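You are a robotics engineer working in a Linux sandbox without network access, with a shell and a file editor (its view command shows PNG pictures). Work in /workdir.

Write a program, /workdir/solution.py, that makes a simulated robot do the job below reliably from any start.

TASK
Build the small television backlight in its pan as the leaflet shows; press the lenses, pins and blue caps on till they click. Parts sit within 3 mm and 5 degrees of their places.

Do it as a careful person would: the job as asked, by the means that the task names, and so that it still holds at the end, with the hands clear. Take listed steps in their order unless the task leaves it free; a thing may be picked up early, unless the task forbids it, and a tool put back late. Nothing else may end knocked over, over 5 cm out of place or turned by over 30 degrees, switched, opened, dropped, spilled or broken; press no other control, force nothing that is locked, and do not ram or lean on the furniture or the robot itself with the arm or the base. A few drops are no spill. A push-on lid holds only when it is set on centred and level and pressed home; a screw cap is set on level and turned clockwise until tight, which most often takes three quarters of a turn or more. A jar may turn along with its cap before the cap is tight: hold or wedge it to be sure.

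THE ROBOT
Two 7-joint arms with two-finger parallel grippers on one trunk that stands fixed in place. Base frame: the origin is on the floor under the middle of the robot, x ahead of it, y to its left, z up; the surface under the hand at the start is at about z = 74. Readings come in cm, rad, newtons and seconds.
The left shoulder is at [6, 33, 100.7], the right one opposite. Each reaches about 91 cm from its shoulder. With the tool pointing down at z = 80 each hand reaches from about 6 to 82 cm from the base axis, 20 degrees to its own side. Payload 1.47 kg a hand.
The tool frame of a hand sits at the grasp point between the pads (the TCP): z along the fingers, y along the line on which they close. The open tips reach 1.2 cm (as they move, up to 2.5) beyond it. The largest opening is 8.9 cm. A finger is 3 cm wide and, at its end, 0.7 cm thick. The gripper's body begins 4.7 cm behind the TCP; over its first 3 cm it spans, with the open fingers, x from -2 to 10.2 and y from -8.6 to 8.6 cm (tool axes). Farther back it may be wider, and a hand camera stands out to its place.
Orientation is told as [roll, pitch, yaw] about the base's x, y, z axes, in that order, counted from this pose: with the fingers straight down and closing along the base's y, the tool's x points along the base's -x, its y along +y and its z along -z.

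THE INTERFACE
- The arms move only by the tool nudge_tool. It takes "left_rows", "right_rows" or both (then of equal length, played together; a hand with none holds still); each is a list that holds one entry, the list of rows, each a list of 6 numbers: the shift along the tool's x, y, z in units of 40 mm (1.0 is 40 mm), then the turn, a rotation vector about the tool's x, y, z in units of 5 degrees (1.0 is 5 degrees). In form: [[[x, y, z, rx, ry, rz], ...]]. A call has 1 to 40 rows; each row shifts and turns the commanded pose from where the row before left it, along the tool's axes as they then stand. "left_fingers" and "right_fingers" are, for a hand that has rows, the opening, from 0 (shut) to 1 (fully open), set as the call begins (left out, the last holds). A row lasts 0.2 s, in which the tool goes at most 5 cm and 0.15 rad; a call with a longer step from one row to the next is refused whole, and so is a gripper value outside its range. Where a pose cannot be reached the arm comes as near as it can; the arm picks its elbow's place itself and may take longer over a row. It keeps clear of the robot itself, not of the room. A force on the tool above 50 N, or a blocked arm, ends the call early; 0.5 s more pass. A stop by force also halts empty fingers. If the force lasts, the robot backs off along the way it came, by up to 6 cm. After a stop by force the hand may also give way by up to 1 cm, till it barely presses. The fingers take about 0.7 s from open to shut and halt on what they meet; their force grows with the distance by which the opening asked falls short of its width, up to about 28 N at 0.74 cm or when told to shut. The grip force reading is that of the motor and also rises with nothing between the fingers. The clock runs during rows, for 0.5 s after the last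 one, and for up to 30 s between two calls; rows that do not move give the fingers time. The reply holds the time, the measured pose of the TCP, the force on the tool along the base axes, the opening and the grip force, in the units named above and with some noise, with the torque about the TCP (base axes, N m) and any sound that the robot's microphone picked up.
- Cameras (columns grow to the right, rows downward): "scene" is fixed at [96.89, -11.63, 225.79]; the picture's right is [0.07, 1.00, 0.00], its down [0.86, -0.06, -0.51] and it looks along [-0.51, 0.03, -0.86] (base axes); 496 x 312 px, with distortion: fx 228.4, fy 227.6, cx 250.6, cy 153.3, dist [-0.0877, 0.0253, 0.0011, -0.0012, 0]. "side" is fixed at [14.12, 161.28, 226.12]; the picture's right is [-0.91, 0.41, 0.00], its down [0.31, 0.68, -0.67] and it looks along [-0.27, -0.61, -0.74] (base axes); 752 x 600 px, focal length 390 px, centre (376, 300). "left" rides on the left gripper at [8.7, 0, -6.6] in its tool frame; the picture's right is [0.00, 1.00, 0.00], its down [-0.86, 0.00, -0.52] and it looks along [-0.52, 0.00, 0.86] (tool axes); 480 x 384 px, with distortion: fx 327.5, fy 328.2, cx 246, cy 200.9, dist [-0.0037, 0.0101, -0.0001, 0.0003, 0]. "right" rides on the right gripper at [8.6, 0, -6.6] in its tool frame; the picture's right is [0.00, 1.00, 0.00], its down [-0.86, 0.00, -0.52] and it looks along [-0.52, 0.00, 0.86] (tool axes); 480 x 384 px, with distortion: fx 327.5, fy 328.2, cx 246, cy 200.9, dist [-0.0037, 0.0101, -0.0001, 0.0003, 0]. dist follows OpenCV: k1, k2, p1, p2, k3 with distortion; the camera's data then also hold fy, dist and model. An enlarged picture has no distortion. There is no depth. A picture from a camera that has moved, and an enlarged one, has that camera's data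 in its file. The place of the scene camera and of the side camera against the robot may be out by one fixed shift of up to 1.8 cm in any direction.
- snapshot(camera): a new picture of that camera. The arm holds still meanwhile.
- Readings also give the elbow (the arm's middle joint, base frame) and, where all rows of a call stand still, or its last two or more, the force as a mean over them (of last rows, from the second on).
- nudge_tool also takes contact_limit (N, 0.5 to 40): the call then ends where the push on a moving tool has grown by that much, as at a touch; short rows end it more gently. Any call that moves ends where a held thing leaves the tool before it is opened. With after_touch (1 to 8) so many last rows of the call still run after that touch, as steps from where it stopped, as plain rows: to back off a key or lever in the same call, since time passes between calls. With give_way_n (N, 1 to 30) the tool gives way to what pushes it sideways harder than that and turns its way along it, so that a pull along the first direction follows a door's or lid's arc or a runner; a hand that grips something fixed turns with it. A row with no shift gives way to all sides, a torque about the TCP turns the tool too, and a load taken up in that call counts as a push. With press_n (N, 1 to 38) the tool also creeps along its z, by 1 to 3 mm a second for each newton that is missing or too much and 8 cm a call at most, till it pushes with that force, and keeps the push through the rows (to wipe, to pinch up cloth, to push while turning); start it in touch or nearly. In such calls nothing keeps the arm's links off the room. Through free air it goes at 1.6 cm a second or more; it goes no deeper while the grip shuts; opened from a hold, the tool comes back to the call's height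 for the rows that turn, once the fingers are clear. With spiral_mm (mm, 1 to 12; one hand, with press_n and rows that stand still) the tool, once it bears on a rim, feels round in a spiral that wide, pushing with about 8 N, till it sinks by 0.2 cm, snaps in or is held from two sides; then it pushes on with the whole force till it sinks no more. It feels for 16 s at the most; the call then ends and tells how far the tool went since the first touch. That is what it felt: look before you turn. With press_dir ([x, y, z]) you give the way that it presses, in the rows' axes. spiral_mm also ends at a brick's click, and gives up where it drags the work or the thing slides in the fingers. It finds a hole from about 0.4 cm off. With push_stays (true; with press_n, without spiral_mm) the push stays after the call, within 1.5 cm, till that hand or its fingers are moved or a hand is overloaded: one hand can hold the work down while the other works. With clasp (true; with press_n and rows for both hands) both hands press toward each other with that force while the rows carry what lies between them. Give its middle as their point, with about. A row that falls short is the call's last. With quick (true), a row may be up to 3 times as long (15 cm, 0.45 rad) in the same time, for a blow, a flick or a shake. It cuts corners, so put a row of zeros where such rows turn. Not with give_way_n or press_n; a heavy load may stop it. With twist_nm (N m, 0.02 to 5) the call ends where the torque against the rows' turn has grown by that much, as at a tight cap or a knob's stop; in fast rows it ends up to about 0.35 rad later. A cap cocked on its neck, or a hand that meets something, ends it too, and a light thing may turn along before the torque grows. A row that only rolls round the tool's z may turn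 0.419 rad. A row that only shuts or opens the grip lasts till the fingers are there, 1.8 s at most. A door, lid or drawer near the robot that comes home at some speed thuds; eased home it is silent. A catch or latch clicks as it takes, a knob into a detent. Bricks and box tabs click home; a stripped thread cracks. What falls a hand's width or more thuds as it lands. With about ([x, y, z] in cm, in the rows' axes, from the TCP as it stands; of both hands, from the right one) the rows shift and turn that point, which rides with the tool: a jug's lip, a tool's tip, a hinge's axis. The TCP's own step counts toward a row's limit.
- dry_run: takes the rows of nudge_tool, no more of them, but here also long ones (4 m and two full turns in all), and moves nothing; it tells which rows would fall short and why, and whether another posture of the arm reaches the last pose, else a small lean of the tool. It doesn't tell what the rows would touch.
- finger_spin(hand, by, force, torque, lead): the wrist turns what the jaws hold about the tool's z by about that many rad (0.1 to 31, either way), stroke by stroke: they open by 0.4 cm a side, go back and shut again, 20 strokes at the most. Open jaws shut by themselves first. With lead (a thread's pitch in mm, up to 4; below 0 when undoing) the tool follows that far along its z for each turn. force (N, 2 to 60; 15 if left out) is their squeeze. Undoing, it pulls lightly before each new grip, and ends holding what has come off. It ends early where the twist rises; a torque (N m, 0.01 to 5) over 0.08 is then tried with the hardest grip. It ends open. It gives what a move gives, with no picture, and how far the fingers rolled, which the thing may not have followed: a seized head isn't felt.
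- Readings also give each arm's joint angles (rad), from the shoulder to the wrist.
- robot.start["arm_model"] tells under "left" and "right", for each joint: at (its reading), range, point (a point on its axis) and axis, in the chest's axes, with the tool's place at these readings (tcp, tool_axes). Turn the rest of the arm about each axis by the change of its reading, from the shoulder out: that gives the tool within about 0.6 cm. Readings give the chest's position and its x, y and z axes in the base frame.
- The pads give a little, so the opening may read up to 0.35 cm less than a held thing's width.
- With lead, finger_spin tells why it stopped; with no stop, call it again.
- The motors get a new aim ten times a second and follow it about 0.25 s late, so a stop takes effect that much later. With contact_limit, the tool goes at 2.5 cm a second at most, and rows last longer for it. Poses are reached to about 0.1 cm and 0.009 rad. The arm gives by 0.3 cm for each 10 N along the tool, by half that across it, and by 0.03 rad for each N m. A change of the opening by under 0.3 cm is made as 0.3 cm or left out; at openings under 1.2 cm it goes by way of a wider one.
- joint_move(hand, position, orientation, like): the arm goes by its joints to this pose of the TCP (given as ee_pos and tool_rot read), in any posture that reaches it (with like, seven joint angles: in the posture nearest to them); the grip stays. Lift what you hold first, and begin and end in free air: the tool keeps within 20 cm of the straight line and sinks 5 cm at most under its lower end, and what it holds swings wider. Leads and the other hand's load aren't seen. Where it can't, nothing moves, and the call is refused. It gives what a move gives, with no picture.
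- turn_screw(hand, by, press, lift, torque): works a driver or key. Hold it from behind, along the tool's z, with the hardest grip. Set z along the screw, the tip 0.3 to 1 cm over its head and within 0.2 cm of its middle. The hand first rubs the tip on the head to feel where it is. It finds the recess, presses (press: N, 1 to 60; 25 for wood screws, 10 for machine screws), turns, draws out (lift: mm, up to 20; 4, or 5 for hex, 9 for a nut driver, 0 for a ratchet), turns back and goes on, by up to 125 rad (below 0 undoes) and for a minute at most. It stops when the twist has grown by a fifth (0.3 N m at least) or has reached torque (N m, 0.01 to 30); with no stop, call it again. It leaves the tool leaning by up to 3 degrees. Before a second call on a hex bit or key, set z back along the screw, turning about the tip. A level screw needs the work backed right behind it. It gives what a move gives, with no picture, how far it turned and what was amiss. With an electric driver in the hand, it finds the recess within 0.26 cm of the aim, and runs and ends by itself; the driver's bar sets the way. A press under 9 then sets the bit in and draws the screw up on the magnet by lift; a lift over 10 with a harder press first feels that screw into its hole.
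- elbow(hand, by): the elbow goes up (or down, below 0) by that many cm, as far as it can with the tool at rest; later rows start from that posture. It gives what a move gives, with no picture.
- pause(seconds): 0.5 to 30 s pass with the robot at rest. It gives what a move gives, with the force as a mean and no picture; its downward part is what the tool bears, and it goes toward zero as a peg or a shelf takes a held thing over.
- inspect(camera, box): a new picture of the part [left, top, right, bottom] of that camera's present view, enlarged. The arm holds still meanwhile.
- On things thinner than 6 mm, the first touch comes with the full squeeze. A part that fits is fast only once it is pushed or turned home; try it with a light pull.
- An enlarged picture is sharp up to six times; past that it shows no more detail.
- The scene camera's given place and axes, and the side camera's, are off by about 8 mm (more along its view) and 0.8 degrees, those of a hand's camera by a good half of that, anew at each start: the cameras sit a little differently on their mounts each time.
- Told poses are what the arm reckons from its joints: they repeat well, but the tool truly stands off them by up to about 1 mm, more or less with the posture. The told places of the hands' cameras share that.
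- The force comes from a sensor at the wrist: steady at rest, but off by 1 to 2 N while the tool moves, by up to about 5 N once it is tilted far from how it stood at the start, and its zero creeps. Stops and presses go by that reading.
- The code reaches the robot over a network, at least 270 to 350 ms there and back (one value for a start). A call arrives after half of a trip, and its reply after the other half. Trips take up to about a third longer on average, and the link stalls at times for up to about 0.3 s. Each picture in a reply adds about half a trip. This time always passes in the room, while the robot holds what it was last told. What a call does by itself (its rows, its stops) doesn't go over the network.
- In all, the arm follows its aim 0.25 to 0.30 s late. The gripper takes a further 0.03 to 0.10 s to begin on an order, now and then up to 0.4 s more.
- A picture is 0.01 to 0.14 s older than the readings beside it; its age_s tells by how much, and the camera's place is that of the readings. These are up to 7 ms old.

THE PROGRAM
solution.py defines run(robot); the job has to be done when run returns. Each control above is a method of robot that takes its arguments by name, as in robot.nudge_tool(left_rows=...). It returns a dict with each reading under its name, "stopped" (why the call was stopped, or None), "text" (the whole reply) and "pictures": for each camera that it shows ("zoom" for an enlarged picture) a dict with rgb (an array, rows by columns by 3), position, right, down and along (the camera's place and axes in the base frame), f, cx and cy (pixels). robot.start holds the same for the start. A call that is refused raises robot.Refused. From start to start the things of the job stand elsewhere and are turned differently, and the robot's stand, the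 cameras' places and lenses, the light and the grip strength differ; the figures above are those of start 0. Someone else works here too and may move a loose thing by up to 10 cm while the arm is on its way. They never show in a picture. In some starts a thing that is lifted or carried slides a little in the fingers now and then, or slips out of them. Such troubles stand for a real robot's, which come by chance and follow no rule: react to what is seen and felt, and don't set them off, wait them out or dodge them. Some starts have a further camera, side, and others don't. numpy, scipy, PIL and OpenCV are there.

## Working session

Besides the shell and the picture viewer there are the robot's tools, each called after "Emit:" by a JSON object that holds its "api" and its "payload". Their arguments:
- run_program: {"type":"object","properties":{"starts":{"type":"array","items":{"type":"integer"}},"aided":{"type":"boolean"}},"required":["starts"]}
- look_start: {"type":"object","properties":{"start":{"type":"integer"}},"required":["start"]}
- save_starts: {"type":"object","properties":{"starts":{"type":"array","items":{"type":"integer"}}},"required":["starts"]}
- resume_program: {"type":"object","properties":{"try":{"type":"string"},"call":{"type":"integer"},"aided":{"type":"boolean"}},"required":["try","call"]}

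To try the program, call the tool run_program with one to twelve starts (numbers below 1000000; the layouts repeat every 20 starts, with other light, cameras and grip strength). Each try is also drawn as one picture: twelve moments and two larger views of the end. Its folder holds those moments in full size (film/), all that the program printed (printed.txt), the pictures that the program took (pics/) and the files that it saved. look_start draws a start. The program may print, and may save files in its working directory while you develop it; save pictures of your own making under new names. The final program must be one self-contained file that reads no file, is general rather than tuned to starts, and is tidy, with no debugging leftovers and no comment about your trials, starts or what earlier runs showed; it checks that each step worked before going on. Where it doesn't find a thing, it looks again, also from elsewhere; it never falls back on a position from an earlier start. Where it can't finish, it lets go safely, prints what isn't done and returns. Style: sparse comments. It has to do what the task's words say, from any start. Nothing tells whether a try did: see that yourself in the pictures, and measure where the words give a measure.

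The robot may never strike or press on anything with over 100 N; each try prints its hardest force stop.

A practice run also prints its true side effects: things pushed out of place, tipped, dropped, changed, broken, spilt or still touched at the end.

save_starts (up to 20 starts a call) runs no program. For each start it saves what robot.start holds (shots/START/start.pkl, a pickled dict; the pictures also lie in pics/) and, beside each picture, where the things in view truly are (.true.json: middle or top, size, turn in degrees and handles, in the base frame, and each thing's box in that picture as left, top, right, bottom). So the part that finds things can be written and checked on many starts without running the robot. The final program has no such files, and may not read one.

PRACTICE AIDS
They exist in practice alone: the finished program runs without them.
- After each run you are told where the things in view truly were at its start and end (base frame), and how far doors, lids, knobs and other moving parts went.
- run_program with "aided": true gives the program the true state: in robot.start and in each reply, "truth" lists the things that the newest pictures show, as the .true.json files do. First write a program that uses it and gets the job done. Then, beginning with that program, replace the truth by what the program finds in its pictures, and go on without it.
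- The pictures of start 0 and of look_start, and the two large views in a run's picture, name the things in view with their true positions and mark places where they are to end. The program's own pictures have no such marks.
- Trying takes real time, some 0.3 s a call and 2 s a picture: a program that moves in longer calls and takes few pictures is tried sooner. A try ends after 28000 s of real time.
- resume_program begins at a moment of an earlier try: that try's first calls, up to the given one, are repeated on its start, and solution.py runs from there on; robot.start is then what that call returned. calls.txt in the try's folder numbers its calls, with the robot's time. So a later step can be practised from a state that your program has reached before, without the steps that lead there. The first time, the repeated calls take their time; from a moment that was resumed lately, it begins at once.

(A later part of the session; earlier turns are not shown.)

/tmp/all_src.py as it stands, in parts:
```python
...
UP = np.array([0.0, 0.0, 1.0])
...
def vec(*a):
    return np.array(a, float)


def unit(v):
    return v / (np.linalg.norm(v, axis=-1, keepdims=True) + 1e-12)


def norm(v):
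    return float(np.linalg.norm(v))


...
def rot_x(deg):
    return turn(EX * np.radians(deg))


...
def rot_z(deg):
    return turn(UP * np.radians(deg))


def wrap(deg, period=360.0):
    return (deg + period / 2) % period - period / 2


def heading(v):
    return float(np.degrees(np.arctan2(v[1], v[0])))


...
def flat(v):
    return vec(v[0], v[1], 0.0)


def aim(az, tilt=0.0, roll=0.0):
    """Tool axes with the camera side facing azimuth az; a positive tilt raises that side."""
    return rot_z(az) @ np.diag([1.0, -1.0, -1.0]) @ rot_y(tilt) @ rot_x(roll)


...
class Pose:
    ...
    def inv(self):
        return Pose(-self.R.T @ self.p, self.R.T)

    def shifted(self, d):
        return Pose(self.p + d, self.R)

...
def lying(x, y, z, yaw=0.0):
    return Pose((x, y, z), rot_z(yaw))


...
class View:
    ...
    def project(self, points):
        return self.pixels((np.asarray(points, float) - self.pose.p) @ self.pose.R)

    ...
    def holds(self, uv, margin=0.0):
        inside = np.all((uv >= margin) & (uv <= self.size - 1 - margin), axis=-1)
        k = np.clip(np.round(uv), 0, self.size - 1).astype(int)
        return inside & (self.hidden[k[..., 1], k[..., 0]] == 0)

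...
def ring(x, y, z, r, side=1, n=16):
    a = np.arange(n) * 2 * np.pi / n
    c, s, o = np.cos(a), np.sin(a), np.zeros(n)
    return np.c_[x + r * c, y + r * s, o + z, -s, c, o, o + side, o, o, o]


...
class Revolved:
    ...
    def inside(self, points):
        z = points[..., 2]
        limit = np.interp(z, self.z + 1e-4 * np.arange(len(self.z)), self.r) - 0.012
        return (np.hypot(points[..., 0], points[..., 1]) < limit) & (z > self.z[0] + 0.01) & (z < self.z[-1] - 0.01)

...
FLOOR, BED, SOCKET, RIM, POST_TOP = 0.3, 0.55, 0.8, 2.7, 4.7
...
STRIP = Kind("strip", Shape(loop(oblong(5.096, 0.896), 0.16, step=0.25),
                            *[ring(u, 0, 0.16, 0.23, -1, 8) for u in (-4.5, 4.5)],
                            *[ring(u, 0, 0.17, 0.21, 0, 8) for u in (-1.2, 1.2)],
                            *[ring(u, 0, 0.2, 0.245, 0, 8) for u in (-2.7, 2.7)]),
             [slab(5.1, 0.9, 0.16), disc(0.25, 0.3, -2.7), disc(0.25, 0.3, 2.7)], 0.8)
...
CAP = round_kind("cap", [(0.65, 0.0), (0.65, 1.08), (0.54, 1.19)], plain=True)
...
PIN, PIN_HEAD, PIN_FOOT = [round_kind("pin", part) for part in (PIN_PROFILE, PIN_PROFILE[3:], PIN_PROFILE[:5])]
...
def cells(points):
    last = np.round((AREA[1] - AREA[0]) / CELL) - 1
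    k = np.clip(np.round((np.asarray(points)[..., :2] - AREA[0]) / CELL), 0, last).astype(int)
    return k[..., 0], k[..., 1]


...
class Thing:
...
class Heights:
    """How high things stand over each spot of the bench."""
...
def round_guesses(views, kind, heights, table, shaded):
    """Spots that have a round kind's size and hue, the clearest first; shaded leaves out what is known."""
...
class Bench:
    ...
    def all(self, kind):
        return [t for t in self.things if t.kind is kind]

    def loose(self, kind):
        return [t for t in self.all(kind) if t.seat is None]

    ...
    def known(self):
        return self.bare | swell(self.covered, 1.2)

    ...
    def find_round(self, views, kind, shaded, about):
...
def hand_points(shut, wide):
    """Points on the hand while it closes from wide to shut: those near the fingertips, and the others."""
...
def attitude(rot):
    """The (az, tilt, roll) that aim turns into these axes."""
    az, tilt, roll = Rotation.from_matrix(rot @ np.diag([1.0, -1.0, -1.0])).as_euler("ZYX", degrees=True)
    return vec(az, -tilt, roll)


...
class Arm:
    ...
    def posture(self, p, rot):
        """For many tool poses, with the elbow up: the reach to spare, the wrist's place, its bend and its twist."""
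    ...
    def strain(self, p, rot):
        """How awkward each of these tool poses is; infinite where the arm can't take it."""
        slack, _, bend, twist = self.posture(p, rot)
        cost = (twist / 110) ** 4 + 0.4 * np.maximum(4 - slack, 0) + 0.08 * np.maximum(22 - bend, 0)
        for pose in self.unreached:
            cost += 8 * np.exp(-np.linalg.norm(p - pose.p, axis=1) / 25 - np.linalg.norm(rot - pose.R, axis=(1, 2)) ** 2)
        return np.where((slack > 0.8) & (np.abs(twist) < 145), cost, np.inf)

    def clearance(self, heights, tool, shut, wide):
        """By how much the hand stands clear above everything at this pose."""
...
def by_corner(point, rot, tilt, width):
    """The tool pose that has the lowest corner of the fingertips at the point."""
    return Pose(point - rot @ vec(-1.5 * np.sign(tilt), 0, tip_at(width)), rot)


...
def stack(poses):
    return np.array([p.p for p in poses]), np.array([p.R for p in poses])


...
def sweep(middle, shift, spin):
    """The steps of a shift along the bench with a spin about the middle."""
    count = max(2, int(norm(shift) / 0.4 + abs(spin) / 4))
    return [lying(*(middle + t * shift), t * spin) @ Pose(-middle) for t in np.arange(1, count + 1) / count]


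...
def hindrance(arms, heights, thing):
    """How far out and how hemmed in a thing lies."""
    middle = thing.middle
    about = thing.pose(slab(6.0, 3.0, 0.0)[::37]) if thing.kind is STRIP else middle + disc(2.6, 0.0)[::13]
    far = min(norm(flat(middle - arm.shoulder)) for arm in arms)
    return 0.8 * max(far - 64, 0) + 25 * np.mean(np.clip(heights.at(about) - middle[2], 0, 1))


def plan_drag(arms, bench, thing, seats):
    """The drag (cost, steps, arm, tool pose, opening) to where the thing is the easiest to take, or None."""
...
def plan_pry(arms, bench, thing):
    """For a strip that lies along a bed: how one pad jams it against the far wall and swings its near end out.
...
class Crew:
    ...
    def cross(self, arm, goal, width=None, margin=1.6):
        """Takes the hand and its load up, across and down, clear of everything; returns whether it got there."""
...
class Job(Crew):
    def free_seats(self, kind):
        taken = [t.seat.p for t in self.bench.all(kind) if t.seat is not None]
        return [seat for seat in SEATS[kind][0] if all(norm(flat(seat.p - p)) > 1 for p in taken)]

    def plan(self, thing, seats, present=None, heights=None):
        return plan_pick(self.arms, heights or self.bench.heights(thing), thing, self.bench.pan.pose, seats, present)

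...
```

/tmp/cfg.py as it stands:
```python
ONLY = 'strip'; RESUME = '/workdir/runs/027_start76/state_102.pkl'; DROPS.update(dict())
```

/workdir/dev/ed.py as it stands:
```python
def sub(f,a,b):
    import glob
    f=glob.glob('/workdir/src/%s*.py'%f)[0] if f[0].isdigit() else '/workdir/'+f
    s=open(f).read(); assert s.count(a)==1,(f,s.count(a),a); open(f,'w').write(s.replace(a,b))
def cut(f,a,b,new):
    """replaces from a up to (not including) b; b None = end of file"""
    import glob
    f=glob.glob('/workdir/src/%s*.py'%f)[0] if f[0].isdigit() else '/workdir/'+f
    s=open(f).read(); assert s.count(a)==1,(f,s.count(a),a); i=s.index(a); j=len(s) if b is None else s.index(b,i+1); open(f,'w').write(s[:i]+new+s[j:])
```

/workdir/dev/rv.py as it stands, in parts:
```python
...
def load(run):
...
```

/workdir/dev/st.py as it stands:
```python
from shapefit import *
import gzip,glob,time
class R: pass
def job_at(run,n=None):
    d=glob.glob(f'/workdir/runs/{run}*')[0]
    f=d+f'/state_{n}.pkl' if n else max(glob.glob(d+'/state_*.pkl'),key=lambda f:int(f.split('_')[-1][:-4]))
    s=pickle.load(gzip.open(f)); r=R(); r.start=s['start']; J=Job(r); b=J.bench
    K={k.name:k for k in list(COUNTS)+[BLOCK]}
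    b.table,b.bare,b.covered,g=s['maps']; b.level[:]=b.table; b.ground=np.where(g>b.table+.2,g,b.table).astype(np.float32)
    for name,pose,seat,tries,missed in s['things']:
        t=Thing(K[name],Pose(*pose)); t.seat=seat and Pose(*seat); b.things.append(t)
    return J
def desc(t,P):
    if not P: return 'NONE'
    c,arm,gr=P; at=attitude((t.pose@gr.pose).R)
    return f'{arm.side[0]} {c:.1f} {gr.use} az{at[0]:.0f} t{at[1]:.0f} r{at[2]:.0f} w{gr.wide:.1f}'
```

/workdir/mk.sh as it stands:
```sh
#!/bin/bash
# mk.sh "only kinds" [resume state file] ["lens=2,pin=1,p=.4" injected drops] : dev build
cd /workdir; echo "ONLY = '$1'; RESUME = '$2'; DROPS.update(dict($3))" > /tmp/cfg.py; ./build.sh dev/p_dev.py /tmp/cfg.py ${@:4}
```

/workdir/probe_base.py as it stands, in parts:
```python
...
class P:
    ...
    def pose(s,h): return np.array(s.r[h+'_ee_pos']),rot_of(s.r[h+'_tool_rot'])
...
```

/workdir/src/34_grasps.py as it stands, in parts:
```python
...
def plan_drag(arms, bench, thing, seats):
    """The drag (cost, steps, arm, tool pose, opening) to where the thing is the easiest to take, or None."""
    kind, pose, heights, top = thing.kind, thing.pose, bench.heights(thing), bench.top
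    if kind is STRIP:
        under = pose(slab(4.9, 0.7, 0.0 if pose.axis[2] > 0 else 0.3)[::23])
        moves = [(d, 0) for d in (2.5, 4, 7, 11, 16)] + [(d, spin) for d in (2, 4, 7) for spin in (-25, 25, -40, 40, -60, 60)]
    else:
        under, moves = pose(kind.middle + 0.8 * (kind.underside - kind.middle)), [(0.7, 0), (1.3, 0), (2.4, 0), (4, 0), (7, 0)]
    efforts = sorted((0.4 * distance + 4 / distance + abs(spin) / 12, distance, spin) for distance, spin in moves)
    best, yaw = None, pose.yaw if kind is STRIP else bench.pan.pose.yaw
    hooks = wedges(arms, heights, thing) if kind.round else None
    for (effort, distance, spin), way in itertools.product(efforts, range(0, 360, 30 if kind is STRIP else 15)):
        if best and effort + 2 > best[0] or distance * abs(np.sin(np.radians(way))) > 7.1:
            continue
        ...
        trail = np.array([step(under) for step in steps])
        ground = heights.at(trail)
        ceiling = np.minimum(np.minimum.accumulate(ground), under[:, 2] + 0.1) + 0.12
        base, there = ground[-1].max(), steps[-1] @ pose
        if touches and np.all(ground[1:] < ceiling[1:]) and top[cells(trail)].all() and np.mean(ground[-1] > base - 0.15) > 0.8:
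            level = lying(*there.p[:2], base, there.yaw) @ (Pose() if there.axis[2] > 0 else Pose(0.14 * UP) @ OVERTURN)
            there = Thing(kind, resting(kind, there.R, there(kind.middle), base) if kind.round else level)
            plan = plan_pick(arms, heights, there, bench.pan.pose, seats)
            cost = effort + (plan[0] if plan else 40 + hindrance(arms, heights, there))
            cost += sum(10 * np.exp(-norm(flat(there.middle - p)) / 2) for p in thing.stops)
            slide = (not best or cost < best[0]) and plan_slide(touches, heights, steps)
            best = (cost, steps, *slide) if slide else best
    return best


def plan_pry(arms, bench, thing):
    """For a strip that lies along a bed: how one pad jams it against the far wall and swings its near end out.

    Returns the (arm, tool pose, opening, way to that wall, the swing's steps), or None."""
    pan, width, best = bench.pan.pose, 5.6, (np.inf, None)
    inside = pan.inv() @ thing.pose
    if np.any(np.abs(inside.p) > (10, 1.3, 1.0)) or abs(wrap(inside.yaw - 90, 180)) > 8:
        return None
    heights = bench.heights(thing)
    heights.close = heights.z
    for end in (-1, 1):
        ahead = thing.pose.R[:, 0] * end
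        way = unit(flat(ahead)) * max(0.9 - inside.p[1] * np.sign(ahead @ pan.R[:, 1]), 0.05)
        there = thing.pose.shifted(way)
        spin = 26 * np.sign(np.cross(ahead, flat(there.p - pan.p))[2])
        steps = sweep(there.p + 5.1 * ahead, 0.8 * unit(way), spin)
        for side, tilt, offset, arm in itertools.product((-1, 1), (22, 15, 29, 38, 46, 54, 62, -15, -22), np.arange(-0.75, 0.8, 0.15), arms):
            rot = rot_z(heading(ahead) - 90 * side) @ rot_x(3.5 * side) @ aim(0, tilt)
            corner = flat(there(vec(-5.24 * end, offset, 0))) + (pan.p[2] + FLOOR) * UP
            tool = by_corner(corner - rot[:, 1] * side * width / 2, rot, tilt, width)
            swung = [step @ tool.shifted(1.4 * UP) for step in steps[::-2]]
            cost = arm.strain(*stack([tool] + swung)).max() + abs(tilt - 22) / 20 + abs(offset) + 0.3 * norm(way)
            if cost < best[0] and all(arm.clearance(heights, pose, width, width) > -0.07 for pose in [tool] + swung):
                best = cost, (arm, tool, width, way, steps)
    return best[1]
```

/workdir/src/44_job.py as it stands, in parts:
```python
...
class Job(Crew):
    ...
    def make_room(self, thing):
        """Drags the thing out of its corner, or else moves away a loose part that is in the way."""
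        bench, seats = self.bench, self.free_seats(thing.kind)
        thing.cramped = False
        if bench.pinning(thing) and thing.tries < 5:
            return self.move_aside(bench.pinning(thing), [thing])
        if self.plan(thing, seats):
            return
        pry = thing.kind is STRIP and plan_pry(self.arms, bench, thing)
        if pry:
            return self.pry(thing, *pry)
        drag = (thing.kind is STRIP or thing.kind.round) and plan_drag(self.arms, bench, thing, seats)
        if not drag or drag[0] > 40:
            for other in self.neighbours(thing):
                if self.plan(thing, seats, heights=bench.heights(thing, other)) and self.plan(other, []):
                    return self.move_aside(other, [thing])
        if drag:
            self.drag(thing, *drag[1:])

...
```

Emit:
{"api": "resume_program", "payload": {"try": "027_start76", "call": 102, "aided": true}}

```text
start 76: the program ran to its end; ended at 465 s after 129 calls; force stops 0; side effects: none; picture: runs/034_start76/film.png
truly, at the start (base frame, cm): small backlight pan middle [69.2, -16.4, 76.3], turned -87.0 degrees; short light strip middle [64.2, 7.2, 74.2], turned -1.0 degrees; short light strip middle [72.5, 6.7, 74.6], turned -97.0 degrees; short light strip middle [48.8, -25.4, 74.2], turned 22.0 degrees; small white reflector middle [72.6, 10.5, 74.9], turned -90.0 degrees; small diffuser middle [75.4, -45.2, 76.1], turned -100.0 degrees; black panel frame middle [56.6, -43.5, 74.4], turned -90.0 degrees; round lens middle [53.6, 19.5, 75.8], turned -90.0 degrees; round lens middle [53.6, 15.5, 75.8], turned -90.0 degrees; round lens middle [53.6, 11.5, 75.8], turned -90.0 degrees; round lens middle [58.6, 19.5, 75.8], turned -90.0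 degrees; round lens middle [58.6, 15.5, 75.8], turned -90.0 degrees; round lens middle [58.6, 11.5, 75.8], turned -90.0 degrees; support pin middle [48.0, 5.4, 74.5], turned -15.0 degrees; support pin middle [46.6, -6.9, 74.5], turned -162.0 degrees; blue push cap middle [81.9, 4.6, 74.6], turned 92.0 degrees
truly, at the end (base frame, cm): small backlight pan middle [68.0, -16.1, 76.3], turned -84.0 degrees; short light strip middle [68.0, -16.1, 74.9], turned -83.0 degrees; short light strip middle [67.3, -9.7, 74.9], turned 97.0 degrees; short light strip middle [68.8, -22.5, 74.9], turned 97.0 degrees; small white reflector middle [72.6, 10.6, 74.9], turned -90.0 degrees; small diffuser middle [75.4, -45.2, 76.1], turned -100.0 degrees; black panel frame middle [56.6, -43.5, 74.4], turned -90.0 degrees; round lens middle [53.6, 19.5, 75.8], turned -90.0 degrees; round lens middle [53.6, 11.5, 75.8], turned -90.0 degrees; round lens middle [58.6, 19.5, 75.8], turned -90.0 degrees; round lens middle [58.6, 15.5, 75.8], turned -90.0 degrees; round lens middle [58.6, 11.5, 75.8], turned -90.0 degrees; support pin middle [48.0, 5.4, 74.5], turned -15.0 degrees; support pin middle [46.6, -6.9, 74.5], turned -162.0 degrees; silver tuner middle [56.6, -68.1, 74.8], turned -90.0 degrees; white tray middle [64.6, 52.5, 75.2], turned -90.0 degrees
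truly, parts that move: white spares box left front ear turns from 90 (shut) to 0 (open) degrees: -0 at the start, -0 to -0 on the way, -0 at the end; white spares box right side turns from 90 (shut) to 0 (open) degrees: 0 at the start, 0 to 0 on the way, 0 at the end
                                                                                                                                                                                                                                                                                                                                                                                                                                                                                                                                                                                                                                                                                                                                                                                                                                                                                                                                                                                                                                                                                                                                                                                                                                                                                                                                                                                                                                                                                                                                                                                                                                                                                                                                                                                                                                                                                                                                                                                                                                                                                                                                                                                                                   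                                                                                                                                                                                                                                                                                                  END {'lens': 6, 'reflector': 1, 'pin': 2, 'diffuser': 1, 'frame': 1, 'cap': 4}
```

```bash
cd /workdir && grep -v "(pic" runs/034_start76/printed.txt | cut -c1-330 | head -70
```

```text
      strip 0.7 2 [68.19 -8.83 74.42] 14.089774945613168
      level 0.55 [68.19 -8.79 74.3 ]
      grounded -0.13
strip: there is no room for the fingers
## checkpoint 106 t 228 done 1
      strip 0.95 2 [64.04  7.1  73.99] 1.0441636242522458
      level 0.94 [64.04  7.11 74.  ]
      grounded 0.0
   pick strip right fit 3.2 [64.   5.3 76.7] [89. 22. -0.]
      short 0.26 True width 0.00 [-0.7 -0.7  5.4]
strip: the fingers didn't close on it
## checkpoint 120 t 254 done 1
   pry right [70.43 -8.59 77.09] [91.4  21.96  3.77] [-0.36 -0.02  0.  ] -26
      on it [0.04 0.03 0.45] [-1.  -0.7  0.7]
      on it [ 0.01 -0.02  0.13] [-0.8 -0.3  0.6]
      PEEK [ 1.4 -0.3  0.1] [('small backli', [68.7, -16.4, 76.3], 0, -85.0), ('short light ', [67.1, -9.0, 75.4], 14, 93.0), ('short light ', [69.2, -22.8, 74.9], 0, 95.0)]
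      PEEK [-0.5 -1.  -0.1] [('small backli', [68.2, -16.4, 76.3], 0, -83.0), ('short light ', [66.4, -10.2, 74.9], 0, 70.0), ('short light ', [68.9, -22.7, 74.9], 0, 97.0)]
      PEEK [-0.6 -0.4 -0.4] [('small backli', [68.2, -16.4, 76.3], 0, -83.0), ('short light ', [66.4, -10.2, 74.9], 0, 70.0), ('short light ', [68.9, -22.7, 74.9], 0, 97.0)]
      pan found 0.82 [-1.05  0.04  0.06] 96.80990106831275
strip: it has been prised up
   search strip [(array([ 66.3, -10. ,  74.7]), 0.48)]
## checkpoint 148 t 302 done 1
      strip 0.79 2 [ 66.21 -10.08  74.59] 8.13951531717141
      level 0.72 [ 66.2  -10.06  74.55]
      grounded 0.0
      TRUE ([66.4, -10.2, 74.9], 0, 70.0)
   pick strip left fit 1.6 [ 66.1 -10.   77.3] [-20.  29.   0.]
      short 0.09 True width 1.79 [-0.9 -1.8  3.6]
      draw out [0.89 0.15 0.  ]
      hold firm 0.78 [ 0.07 -0.26  0.  ] -0.54 loose 0.85 [ 0.08 -0.27  0.12] [-4.77 -0.47 -2.09]
      hold firm 0.78 [0. 0. 0.] -0.02 loose 0.83 [ 0.01 -0.01  0.09] [-3.33 -1.01 -1.86]
      pan 0.95 [-0.    0.24  0.15] -0.33 0.15
      aim [ 7. 29. -0.] [ 0.03 -0.01  0.  ] [-0.11 -0.3  -0.  ]
      sway -0.02 [ 0.8 -0.7 -0.7]
      down -0.1 [ 0.1 -0.7 -0.9]
      seated 0.73 pan 0.91 [[0.04, 0.09, -0.04], [0.04, 0.08, -0.03], [0.0, 0.09, -0.25], [0.0, 0.08, -0.24]]
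## checkpoint 172 t 346 done 2
      strip 0.95 2 [63.69  7.3  74.02] 1.2998627375820493
      level 0.94 [63.69  7.3  74.  ]
      grounded 0.0
   pick strip left fit 4.1 [63.8  8.4 76.8] [-93.  29.   0.]
      short 0.18 True width 0.00 [-0.6  0.1  2.8]
strip: the fingers didn't close on it
## checkpoint 187 t 371 done 2
      strip 0.15 0 [63.22  6.16 73.96] 2.2318122882107936
      level 0.15 [63.19  5.98 74.  ]
      TRUE ([64.8, 0.9, 74.2], 0, -3.0)
strip: it isn't where it was seen
   search strip [(array([64.6,  1. , 73.8]), 0.9)]
## checkpoint 201 t 398 done 2
      untangle [-1.61 -0.3   2.17  2.07 -0.15  0.45  0.75]
      strip 0.94 2 [64.62  1.03 73.91] 0.8438702454827528
      level 0.88 [64.62  1.02 74.  ]
      grounded 0.0
      strip 0.62 2 [64.62  1.03 73.91] 0.7856481823056197
      level 0.58 [64.62  1.02 74.  ]
      grounded 0.0
   pick strip right fit 2.8 [64.5 -1.7 76.7] [87. 22.  0.]
      short 0.20 True width 1.76 [-0.5 -1.3  4.8]
      hold firm 0.91 [ 0.06 -0.1   0.  ] -1.37 loose 0.91 [ 0.06 -0.1   0.01] [-0.69  0.33  1.2 ]
      hold firm 0.64 [ 0.01 -0.02  0.  ] -0.13 loose 0.66 [ 0.01 -0.01 -0.06] [-0.45 -0.58 -0.19]
      pan 0.94 [ 0.01 -0.1   0.08] -0.02 0.27
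      aim [ 8. 22. -0.] [ 0.01 -0.01 -0.  ] [-0.17  0.09  0.08]
      sway 0.05 [1.5 0.5 1.9]
      down 0.05 [0.9 0.6 0.6]
      seated 0.65 pan 0.93 [[-0.01, 0.02, -0.3], [-0.01, 0.02, -0.3], [-0.05, 0.02, 0.02], [-0.05, 0.01, 0.03]]
## checkpoint 230 t 461 done 3
```

```bash
cd /workdir/dev && cat > t_y.py <<'E'
from st import *
J=job_at('022_start73',74); bench=b=J.bench; thing=b.loose(STRIP)[1]; arms=J.arms
print([(t.seat.p) for t in b.all(STRIP) if t.seat is not None],thing.pose.R.round(2))
pan=b.pan.pose; width=5.6; inside=pan.inv()@thing.pose
R=[]
heights=b.heights(thing); heights.close=heights.z
for end in (-1,1):
    ahead = thing.pose.R[:, 0] * end
    way = unit(flat(ahead)) * max(0.9 - inside.p[1] * np.sign(ahead @ pan.R[:, 1]), 0.05)
    there = thing.pose.shifted(way)
    spin = 26 * np.sign(np.cross(ahead, flat(there.p - pan.p))[2])
    steps = sweep(there.p + 5.1 * ahead, 0.8 * unit(way), spin)
    for side, tilt, offset in itertools.product((-1, 1), (22, 15, 29, 38,46,54, -15, -22), np.arange(-0.75, 0.8, 0.15)):
        rot = rot_z(heading(ahead) - 90 * side) @ rot_x(3.5 * side) @ aim(0, tilt)
        corner = flat(there(vec(-5.24 * end, offset, 0))) + (pan.p[2] + FLOOR) * UP
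        tool = by_corner(corner - rot[:, 1] * side * width / 2, rot, tilt, width)
        swung = [step @ tool.shifted(1.4 * UP) for step in steps[::-2]]
        near=tool(hand_points(5.6,5.6)[0]); g=near[:,2]-heights.close[cells(near)]; k=g.argmin()
        arm=arms[1]
        s=[round(float(a.strain(*stack([tool] + swung)).max()),1) for a in arms]
        R.append((round(arm.clearance(heights,tool,5.6,5.6),2),end,side,tilt,round(offset,2),pan.inv()(corner).round(2),s,round(g[k],2),pan.inv()(near[k]).round(2),hand_points(5.6,5.6)[0][k].round(2),round(min(arm.clearance(heights,p,5.6,5.6) for p in swung),2), arm.posture(*stack([tool,swung[0]]))[0].round(1),arm.posture(*stack([tool,swung[0]]))[3].round()))
for r in sorted(R,key=lambda r:-r[0])[:24]: print(*r)
E
OMP_NUM_THREADS=1 python3 t_y.py
```

```text
[array([0.  , 0.  , 0.55])] [[ 1.    0.04 -0.01]
 [-0.04  0.93 -0.36]
 [-0.    0.36  0.93]]
-0.05 -1 -1 22 0.75 [-7.08 -4.34  0.3 ] [inf, inf] -0.05 [-7.08 -5.1   0.25] [-1.5  -3.56  2.22] 0.81 [-1.1  3.6] [-103.  -88.]
-0.05 -1 1 -22 0.75 [-7.08 -4.34  0.3 ] [inf, inf] -0.05 [-7.08 -5.1   0.25] [1.5  3.56 2.22] 0.81 [-1.1  3.6] [77. 92.]
-0.05 1 -1 -22 0.75 [-7.12  4.34  0.3 ] [inf, inf] -0.05 [-7.12  5.1   0.25] [ 1.5  -3.56  2.22] 0.73 [ 4.9 -1.8] [66. 48.]
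-0.05 1 1 22 0.75 [-7.12  4.34  0.3 ] [inf, inf] -0.05 [-7.12  5.1   0.25] [-1.5   3.56  2.22] 0.73 [ 4.9 -1.8] [-114. -132.]
-0.1 -1 -1 29 0.6 [-7.22 -4.34  0.3 ] [inf, inf] -0.05 [-7.22 -5.1   0.25] [-1.5  -3.56  2.22] 0.77 [-2.  4.] [-105.  -93.]
-0.1 -1 -1 29 0.75 [-7.08 -4.34  0.3 ] [inf, inf] -0.05 [-7.08 -5.1   0.25] [-1.5  -3.56  2.22] 0.88 [-2.  4.] [-105.  -93.]
-0.1 1 1 29 0.6 [-7.26  4.34  0.3 ] [inf, inf] -0.05 [-7.26  5.1   0.25] [-1.5   3.56  2.22] 0.67 [ 3.9 -4.1] [-117. -133.]
-0.1 1 1 29 0.75 [-7.12  4.34  0.3 ] [inf, inf] -0.05 [-7.12  5.1   0.25] [-1.5   3.56  2.22] 0.77 [ 3.8 -4.2] [-117. -133.]
-0.26 1 -1 22 0.0 [-7.82  4.34  0.3 ] [inf, 0.7] -0.26 [-6.43  4.72  0.84] [ 0.   -3.14  2.22] 0.65 [7.8 9.4] [99. 70.]
-0.26 1 1 -22 0.0 [-7.82  4.34  0.3 ] [inf, 1.0] -0.26 [-6.43  4.72  0.84] [0.   3.14 2.22] 0.5 [7.8 9.4] [ -81. -110.]
-0.31 -1 -1 -15 -0.75 [-8.48 -4.34  0.3 ] [inf, inf] -0.31 [-6.62 -4.49  0.79] [-0.43 -2.93  2.22] 0.79 [ 1.5 -0.1] [-92. -73.]
-0.31 -1 -1 -15 -0.6 [-8.34 -4.34  0.3 ] [inf, inf] -0.31 [-6.48 -4.49  0.79] [-0.43 -2.93  2.22] 0.73 [ 1.5 -0. ] [-92. -73.]
-0.31 -1 1 15 -0.75 [-8.48 -4.34  0.3 ] [inf, inf] -0.31 [-6.62 -4.49  0.79] [0.43 2.93 2.22] 0.79 [ 1.5 -0.1] [ 88. 107.]
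-0.31 -1 1 15 -0.6 [-8.34 -4.34  0.3 ] [inf, inf] -0.31 [-6.48 -4.49  0.79] [0.43 2.93 2.22] 0.73 [ 1.5 -0. ] [ 88. 107.]
-0.31 1 -1 15 -0.75 [-8.52  4.34  0.3 ] [inf, 0.5] -0.27 [-6.45  4.72  0.83] [ 0.64 -3.14  2.22] 0.79 [7.8 8.2] [94. 62.]
-0.31 1 -1 15 -0.6 [-8.38  4.34  0.3 ] [inf, 0.5] -0.31 [-6.52  4.51  0.79] [ 0.43 -2.93  2.22] 0.73 [7.7 8.1] [94. 62.]
-0.31 1 -1 15 -0.45 [-8.24  4.34  0.3 ] [inf, 0.5] -0.31 [-6.38  4.51  0.79] [ 0.43 -2.93  2.22] 0.73 [7.7 8. ] [93. 62.]
-0.31 1 1 -15 -0.75 [-8.52  4.34  0.3 ] [inf, 1.3] -0.27 [-6.45  4.72  0.83] [-0.64  3.14  2.22] 0.79 [7.8 8.2] [ -86. -118.]
-0.31 1 1 -15 -0.6 [-8.38  4.34  0.3 ] [inf, 1.3] -0.31 [-6.52  4.51  0.79] [-0.43  2.93  2.22] 0.73 [7.7 8.1] [ -86. -118.]
-0.31 1 1 -15 -0.45 [-8.24  4.34  0.3 ] [inf, 1.3] -0.31 [-6.38  4.51  0.79] [-0.43  2.93  2.22] 0.73 [7.7 8. ] [ -87. -118.]
-0.33 -1 -1 -22 0.0 [-7.78 -4.34  0.3 ] [inf, inf] -0.33 [-6.59 -4.49  0.77] [ 0.21 -2.93  2.22] 0.5 [ 1.6 -0.9] [-88. -72.]
-0.33 -1 1 22 0.0 [-7.78 -4.34  0.3 ] [inf, inf] -0.33 [-6.59 -4.49  0.77] [-0.21  2.93  2.22] 0.57 [ 1.6 -0.9] [ 92. 108.]
-0.34 1 -1 22 0.15 [-7.68  4.34  0.3 ] [inf, 0.7] -0.34 [-6.49  4.71  0.76] [-0.21 -3.14  2.22] 0.57 [7.8 9.3] [99. 70.]
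-0.34 1 1 -22 0.15 [-7.68  4.34  0.3 ] [inf, 1.0] -0.34 [-6.49  4.71  0.76] [0.21 3.14 2.22] 0.5 [7.8 9.3] [ -81. -110.]
```

```bash
cd /workdir/dev && python3 - <<'E'
from ed import *
cut('34','def plan_pry(',None,'''def plan_pry(arms, heights, thing, pan):
    """For a strip that lies along a bed: how one pad jams it against the far wall and swings its near end out.

    Returns the (arm, tool pose, opening, way to that wall, the swing's steps), or None."""
    inside, width, best = pan.inv() @ thing.pose, 5.6, (np.inf, None)
    if thing.kind is not STRIP or np.any(np.abs(inside.p) > (10, 1.3, 1.0)) or abs(wrap(inside.yaw - 90, 180)) > 8:
        return None
    heights = copy.copy(heights)
    heights.close = heights.z
    for spin, end in itertools.product((26, 19, 13), (-1, 1)):
        ahead = thing.pose.R[:, 0] * end
        way = unit(flat(ahead)) * max(0.9 - inside.p[1] * np.sign(ahead @ pan.R[:, 1]), 0.05)
        there = thing.pose.shifted(way)
        steps = sweep(there.p + 5.1 * ahead, 0.03 * spin * unit(way), spin * np.sign(np.cross(ahead, there.p - pan.p)[2]))
        for side, tilt, offset, arm in itertools.product((-1, 1), (22, 15, 29, -15, -22), np.arange(-0.75, 0.8, 0.15), arms):
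            cost = (26 - spin) / 4 + abs(tilt - 22) / 20 + abs(offset) + 0.3 * norm(way)
            rot = rot_z(heading(ahead) - 90 * side) @ rot_x(3.5 * side) @ aim(0, tilt)
            corner = flat(there(vec(-5.24 * end, offset, 0))) + (pan.p[2] + FLOOR) * UP
            tool = by_corner(corner - rot[:, 1] * side * width / 2, rot, tilt, width)
            poses = [tool] + [step @ tool.shifted(1.4 * UP) for step in steps[::-2]]
            cost += arm.strain(*stack(poses)).max() if cost < best[0] else 0
            if cost < best[0] and all(arm.clearance(heights, pose, width, width) > -0.07 for pose in poses):
                best = cost, (arm, tool, width, way, steps)
    return best[1]
''')
sub('44','pry = thing.kind is STRIP and plan_pry(self.arms, bench, thing)','pry = plan_pry(self.arms, bench.heights(thing), thing, bench.pan.pose)')
sub('34','moves = [(d, 0) for d in (2.5, 4, 7, 11, 16)]','moves = [(d, 0) for d in (0.7, 1.3, 2.5, 4, 7, 11, 16)]')
sub('34','''            cost = effort + (plan[0] if plan else 40 + hindrance(arms, heights, there))
''','''            pry = not plan and plan_pry(arms, heights, there, bench.pan.pose)
            cost = effort + (plan[0] if plan else 25 if pry else 40 + hindrance(arms, heights, there))
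''')
E
cd .. && ./mk.sh "" && cd dev && cat > t_x.py <<'E'
from st import *
def show(J,t,tag):
    b=J.bench; t0=time.time(); P=plan_pry(J.arms,b.heights(t),t,b.pan.pose)
    D=None if P else plan_drag(J.arms,b,t,J.free_seats(STRIP))
    print(tag,(b.pan.pose.inv()@t.pose).p.round(2),P and (P[0].side,attitude(P[1].R).round(),round(P[4][-1].yaw)),D and (round(D[0],1),(b.pan.pose.inv()@D[1][-1]@t.pose).p.round(2),attitude(D[3].R).round()),round(time.time()-t0,1))
for run,n in (('022_start73',74),):
    J=job_at(run,n); b=J.bench
    for t in b.loose(STRIP)[1:]: show(J,t,f'{run} {n} pan {b.pan.pose.p.round()}')
for run,n in (('032_start116',23),('032_start112',None),('032_start119',None),('032_start115',None)):
    J=job_at(run,n) ; b=J.bench; b.things=[t for t in b.things if t.seat is None]
    for u in (-9.05,-8.4,-7.85,7.85,8.4,9.05):
        t=Thing(STRIP,b.pan.pose@lying(u,0.2,FLOOR,90)); b.things.append(t); show(J,t,f'{run} pan {b.pan.pose.p.round()}'); b.things.pop()
E
OMP_NUM_THREADS=1 python3 t_x.py | sed 's/array//g' | cut -c1-170
```

```text
2694 lines
022_start73 74 pan [ 74. -18.  74.] [-7.8   0.09  0.2 ] ('right', ([-94.,  22.,   4.]), -13) None 0.4
032_start116 pan [ 69. -16.  74.] [-9.05  0.2   0.3 ] None (28.6, ([-7.92, -0.45,  0.29]), ([87., 20.,  0.])) 8.1
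032_start116 pan [ 69. -16.  74.] [-8.4  0.2  0.3] None (28.6, ([-7.75, -0.93,  0.29]), ([68., 20.,  0.])) 10.4
032_start116 pan [ 69. -16.  74.] [-7.85  0.2   0.3 ] ('right', ([-86.,  22.,  -4.]), 26) None 0.2
032_start116 pan [ 69. -16.  74.] [7.85 0.2  0.3 ] None (np.float64(52.7), ([9.15, 0.2 , 0.29]), ([-79.,  12.,   0.])) 11.0
032_start116 pan [ 69. -16.  74.] [8.4 0.2 0.3] None (np.float64(52.4), ([ 7.75, -0.93,  0.3 ]), ([-53.,  20.,   0.])) 14.7
032_start116 pan [ 69. -16.  74.] [9.05 0.2  0.3 ] None (np.float64(50.3), ([7.75, 0.2 , 0.31]), ([-78.,  12.,   0.])) 11.2
032_start112 pan [ 70. -11.  74.] [-9.05  0.2   0.3 ] None (28.6, ([-7.92, -0.45,  0.3 ]), ([91., 20.,  0.])) 9.3
032_start112 pan [ 70. -11.  74.] [-8.4  0.2  0.3] None (28.6, ([-7.75, -0.93,  0.3 ]), ([52., 20.,  0.])) 11.2
032_start112 pan [ 70. -11.  74.] [-7.85  0.2   0.3 ] ('right', ([-89.,  22.,  -4.]), 26) None 0.3
032_start112 pan [ 70. -11.  74.] [7.85 0.2  0.3 ] ('right', ([88., 22.,  4.]), -26) None 0.2
032_start112 pan [ 70. -11.  74.] [8.4 0.2 0.3] None (28.6, ([ 7.75, -0.93,  0.3 ]), ([-49.,  20.,   0.])) 12.4
032_start112 pan [ 70. -11.  74.] [9.05 0.2  0.3 ] None (28.6, ([7.92, 0.85, 0.3 ]), ([-69.,  12.,   0.])) 10.7
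032_start119 pan [ 69. -27.  74.] [-9.05  0.2   0.3 ] None (np.float64(48.9), ([-7.92, -0.45,  0.3 ]), ([78., 12.,  0.])) 10.4
032_start119 pan [ 69. -27.  74.] [-8.4  0.2  0.3] None (28.6, ([-7.75, -0.93,  0.3 ]), ([38., 20.,  0.])) 11.5
032_start119 pan [ 69. -27.  74.] [-7.85  0.2   0.3 ] ('right', ([-94.,  22.,  -4.]), 26) None 0.2
032_start119 pan [ 69. -27.  74.] [7.85 0.2  0.3 ] ('right', ([83., 22.,  4.]), -26) None 0.2
032_start119 pan [ 69. -27.  74.] [8.4 0.2 0.3] None (28.6, ([ 7.75, -0.93,  0.3 ]), ([-47.,  20.,  -0.])) 11.8
032_start119 pan [ 69. -27.  74.] [9.05 0.2  0.3 ] None (np.float64(49.7), ([7.92, 0.85, 0.3 ]), ([-86.,  12.,   0.])) 9.7
032_start115 pan [65. -6. 74.] [-9.05  0.2   0.3 ] None (28.6, ([-7.92, -0.45,  0.3 ]), ([77., 12., -0.])) 11.1
032_start115 pan [65. -6. 74.] [-8.4  0.2  0.3] None (28.6, ([-7.75, -0.93,  0.3 ]), ([58., 20.,  0.])) 14.3
032_start115 pan [65. -6. 74.] [-7.85  0.2   0.3 ] ('right', ([-89.,  22.,  -4.]), 26) None 0.3
032_start115 pan [65. -6. 74.] [7.85 0.2  0.3 ] ('right', ([88., 22.,  4.]), -26) None 0.2
032_start115 pan [65. -6. 74.] [8.4 0.2 0.3] None (28.6, ([ 7.75, -0.93,  0.3 ]), ([-47.,  20.,   0.])) 14.2
032_start115 pan [65. -6. 74.] [9.05 0.2  0.3 ] None (28.6, ([7.92, 0.85, 0.3 ]), ([-87.,  20.,  -0.])) 11.2
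```

```bash
cd /workdir/dev && grep -v "(pic" ../runs/032_start124/printed.txt | grep -n "search\|pin\|^\[" | cut -c1-250 | head -20; cat t_search.py; cat rv.py | head -40
```

```text
1:[('strip', [52.6, -24.0, 74.4]), ('strip', [59.8, -37.1, 74.5]), ('strip', [66.5, 21.6, 75.4]), ('pin', [48.3, 6.3, 74.9]), ('pin', [86.9, -75.8, 74.5]), ('cap', [87.5, -11.1, 75.3]), ('cap', [64.6, 4.7, 75.2]), ('cap', [83.9, 13.5, 73.9]), ('cap',
146:   pick pin right shift 18.9 [48.4  6.4 77.1] [45. 25.  0.]
152:   pick pin right turn 10.4 [55.2 -1.  76.6] [73. -0.  0.]
158:   pick pin right fit 2.8 [ 69.3 -29.6  77. ] [80. -8. -0.]
173:pin: the arm can't get there
178:pin: the arm can't get there
183:pin: the arm can't get there
188:pin: the arm can't get there
193:pin: the arm can't get there
198:pin: the arm can't get there
203:pin: the arm can't get there
208:pin: the arm can't get there
213:pin: the arm can't get there
218:pin: the arm can't get there
223:                                                                                                                                                                                                                                                      
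# offline nearby search for lost round parts
from t_round import *
from st import job_at
import re,gzip
def searches(pattern,kind):
    out=[]
    for d in sorted(glob.glob('/workdir/runs/'+pattern)):
        try: M=pickle.load(open(d+'/measured.pkl','rb'))
        except Exception: continue
        L=open(d+'/printed.txt').read().split('\n')
        for i,l in enumerate(L):
            if l.startswith(kind+': it slipped'):
                j=next((j for j in range(i,len(L)) if 'search '+kind in L[j]),None)
                c=j and next((int(x.split()[2]) for x in L[j:] if x.startswith('## checkpoint')),None)
                if not c: continue
                ks=[int(re.search(r'pic (\d+)',x).group(1)) for x in L[i:j] if '(pic ' in x][:3]
                s=pickle.load(gzip.open(d+f'/state_{c}.pkl')); V=load(d.split('/')[-1])
                about=np.mean([V[k].at_height(V[k].c,74) for k in ks],0)+vec(1,0,4)
                last=max(n for n,t in enumerate(s['things']) if t[0]==kind) if '[]' not in L[j] else None
                known=[Pose(*t[1]).p for n,t in enumerate(s['things']) if t[0]==kind and n!=last]
                cand=[m[4] for m in M if m[0]==kind and m[4] and m[1][0]>ks[0] and all(norm(flat(np.array(m[4][0])-p))>1.2 for p in known)
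                      and not any(n==kind and norm(flat(p[0]-m[4][0]))<.6 for n,p in m[5]) and norm(flat(np.array(m[4][0])-about))<13]
                if d.endswith('027_start63') and ks[0]==99: cand=[([68.8,13.2,74.8],30,0)]
                if cand: out.append(dict(run=d.split('/')[-1],ks=ks,c=c,last=last,about=about,t=cand[0]))
    return out
def one(s):
    G['print']=lambda *a,**k:None; G['CLEAR']=len(sys.argv)<4
    J=job_at(s['run'],s['c']); b=J.bench; V=load(s['run']); K=KINDS[kind]
    if s['last'] is not None: b.things.pop(s['last'])
    views=[V[k] for k in s['ks']]; t0=time.time()
    F=sorted(b.candidates(views,K,s['about']) if hasattr(b,'candidates') else b.find_round(views,K,True,s['about'])+b.find_round(views,K,False,s['about']),key=lambda p:-p.score)
    F=[p for p in distinct(F,.9) if p.score+.005*distance(p,s['about'])>.45]
    e=[norm(flat(p(K.middle)-s['t'][0])) for p in F]; r=next((i for i,x in enumerate(e) if x<1.2),-1)
    return r,'%s %s z%.1f t%d d%.0f rank %d err %.1f | %s %.0fs'%(s['run'][:3]+s['run'][-2:],s['ks'][0],s['t'][0][2],s['t'][1],norm(flat(s['about']-s['t'][0])),r,e[r] if r>=0 else 9,' '.join('%.2f%s'%(p.score,'*'*(i==r)) for i,p in enumerate(F[:6])),time.time()-t0)
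if __name__=='__main__':
    kind=sys.argv[1]; S=searches(sys.argv[2] if len(sys.argv)>2 else '02[57]*',kind)
    with mp.Pool(2) as p: R=p.map(one,S,1)
    for r in R: print(r[1])
    print(len(R),[sum(r[0]==k for r in R) for k in (0,1,2,3,-1)])
# helpers to replay a run's pictures: V=load('015'); V[k] is the View of picture k
import sys,glob,pickle,json,gzip; sys.path.insert(0,'/workdir/dev')
from shapefit import *
def load(run):
    d=glob.glob(f'/workdir/runs/{run}*')[0]
    fs=[f for f in sorted(glob.glob(d+'/pics/*.png'),key=lambda f:int(f.split('/')[-1].split('_')[0])) if '/000_' not in f]
    class L(dict):
        def __missing__(s,k):
            _,side,pose,tool,f,c,dist,width=[c for c in cams if c[0]==k][0][:8]
            last=[c for c in cams if c[1]==side][-1]; P=Pose(*tool)@Pose(*last[3]).inv()@Pose(*last[2]); pose=(P.p,P.R); R=pose[1]
            v=View(dict(rgb=cv2.imread(fs[k-1-skip])[...,::-1],f=f[0],fy=f[1],cx=c[0]+.5,cy=c[1]+.5,dist=dist,position=pose[0],right=R[:,0],down=R[:,1],along=R[:,2]))
            v.tool=Pose(*tool); v.width=width; v.side=side
            for low,high in hand_boxes(width)[:8]: v.cover(v.tool(box_points(low-.02,high+.02,9.0)))
            s[k]=v; return v
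    cams=pickle.load(open(d+'/cams.pkl','rb')); skip=cams[-1][0]-len(fs)
    o=L(); o.dir=d; o.n=cams[-1][0]; return o
def sheet(run,ks,cols=3,scale=1.0,out='/workdir/out/m.png'):
    V=load(run); ims=[]
    for k in ks:
        im=cv2.resize(V[k].rgb,None,fx=scale,fy=scale,interpolation=cv2.INTER_AREA if scale<1 else cv2.INTER_CUBIC); cv2.putText(im,str(k),(4,16),0,.55,(255,0,0),2); ims.append(im)
    save(out,ims,cols)
if __name__=='__main__':
    a=sys.argv; ks=[]
    for t in a[4:]: ks+=list(range(int(t.split('-')[0]),int(t.split('-')[-1])+1))
    sheet(a[1],ks,int(a[2]),float(a[3]))
```

```bash
cd /workdir/dev && cat > t_y.py <<'E'
from t_round import *
from st import job_at,desc
J=job_at('032_start124',23); b=J.bench; V=load('032_start124'); views=[V[k] for k in range(1,11)]
print([(t.kind.name,t.pose.p.round(1)) for t in b.things])
b.things=[t for t in b.things if t.kind not in (PIN,CAP)]
for p in sorted(b.find_round(views,PIN,True,None),key=lambda p:-p.score): print(p(PIN.middle).round(1),round(p.score,2))
T=vec(84.6,-1.6,74.5)
for k,v in enumerate(views): 
    if v.holds(v.project(T)): print(k+1,v.project(T))
h=Heights(b.level,b.things)
print([(g.p.round(1),round(g.score,2)) for g in round_guesses(views,PIN,h,74.,True)][:20])
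r=cells(T+ring(0,0,0,1.6)[:,:3]); print(b.known[r].mean(),(b.ground>b.level)[r].mean())
E
OMP_NUM_THREADS=1 python3 t_y.py; python3 rv.py 032_start124 2 1.0 4-5
```

```text
[('pan', array([ 71.3, -10.1,  74.1])), ('peg board', array([55.9, 14.5, 74. ])), ('strip rest', array([ 54.9, -15.2,  74. ])), ('diffuser', array([ 81.2, -36.8,  75.9])), ('block under the diffuser', array([ 81.2, -36.8,  75.9])), ('frame', array([ 57.8, -42.3,  74. ])), ('reflector', array([71.7, 17.5, 74. ])), ('strip', array([ 52.6, -24. ,  74.4])), ('strip', array([ 59.8, -37.1,  74.5])), ('strip', array([66.5, 21.6, 75.4])), ('lens', array([53.5, 24.5, 75.3])), ('lens', array([53.5, 20.5, 75.3])), ('lens', array([53.5, 16.5, 75.3])), ('lens', array([58.5, 24.5, 75.3])), ('lens', array([58.5, 16.5, 75.3])), ('lens', array([58.5, 20.5, 75.3])), ('pin', array([48.3,  6.3, 74.9])), ('pin', array([ 86.9, -75.8,  74.5])), ('cap', array([ 87.5, -11.1,  75.3])), ('cap', array([64.6,  4.7, 75.2])), ('cap', array([83.9, 13.5, 73.9])), ('cap', array([48.8, 19.7, 73.8]))]
[48.7  6.7 74.7] 0.82
[ 87.2 -75.6  74.9] 0.51
[ 56.3 -23.6  75.3] 0.44
[ 53.2 -23.9  74.9] 0.43
[ 50.8 -23.9  75.4] 0.39
[59.9  2.1 75.7] 0.35
[ 54.3 -23.8  75.2] 0.34
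[58.7 -7.  74.9] 0.31
[ 60.3 -22.3  75.1] 0.24
[61.1  1.9 74.3] 0.17
4 [323.254 103.816]
5 [137.395 104.47 ]
[(array([58.2, 24. , 76.7]), 0.61), (array([58.2, 20.1, 76.7]), 0.58), (array([58.2, 16.2, 76.7]), 0.56), (array([53.3, 24.1, 76.6]), 0.55), (array([53.3, 20.1, 76.6]), 0.55), (array([ 60.7, -22.5,  75.3]), 0.55), (array([53.5, 16.2, 76.6]), 0.52), (array([61. ,  1.6, 74.6]), 0.48), (array([ 50.8, -24. ,  75.2]), 0.47), (array([58.7, 24.6, 76.7]), 0.47), (array([ 53. , -23.8,  75.2]), 0.47), (array([58.7, 20.7, 76.7]), 0.47), (array([92. ,  0.6, 74.6]), 0.4), (array([ 56.3, -23.5,  75.2]), 0.4), (array([ 91.5, -15.5,  74.6]), 0.39), (array([ 91.5, -21.8,  74.6]), 0.38), (array([ 87.2, -75.7,  74.6]), 0.38), (array([ 91.5, -18.6,  74.6]), 0.38), (array([ 54.3, -23.7,  75.2]), 0.37), (array([ 91.5, -20.7,  74.6]), 0.36)]
1.0 0.0
```

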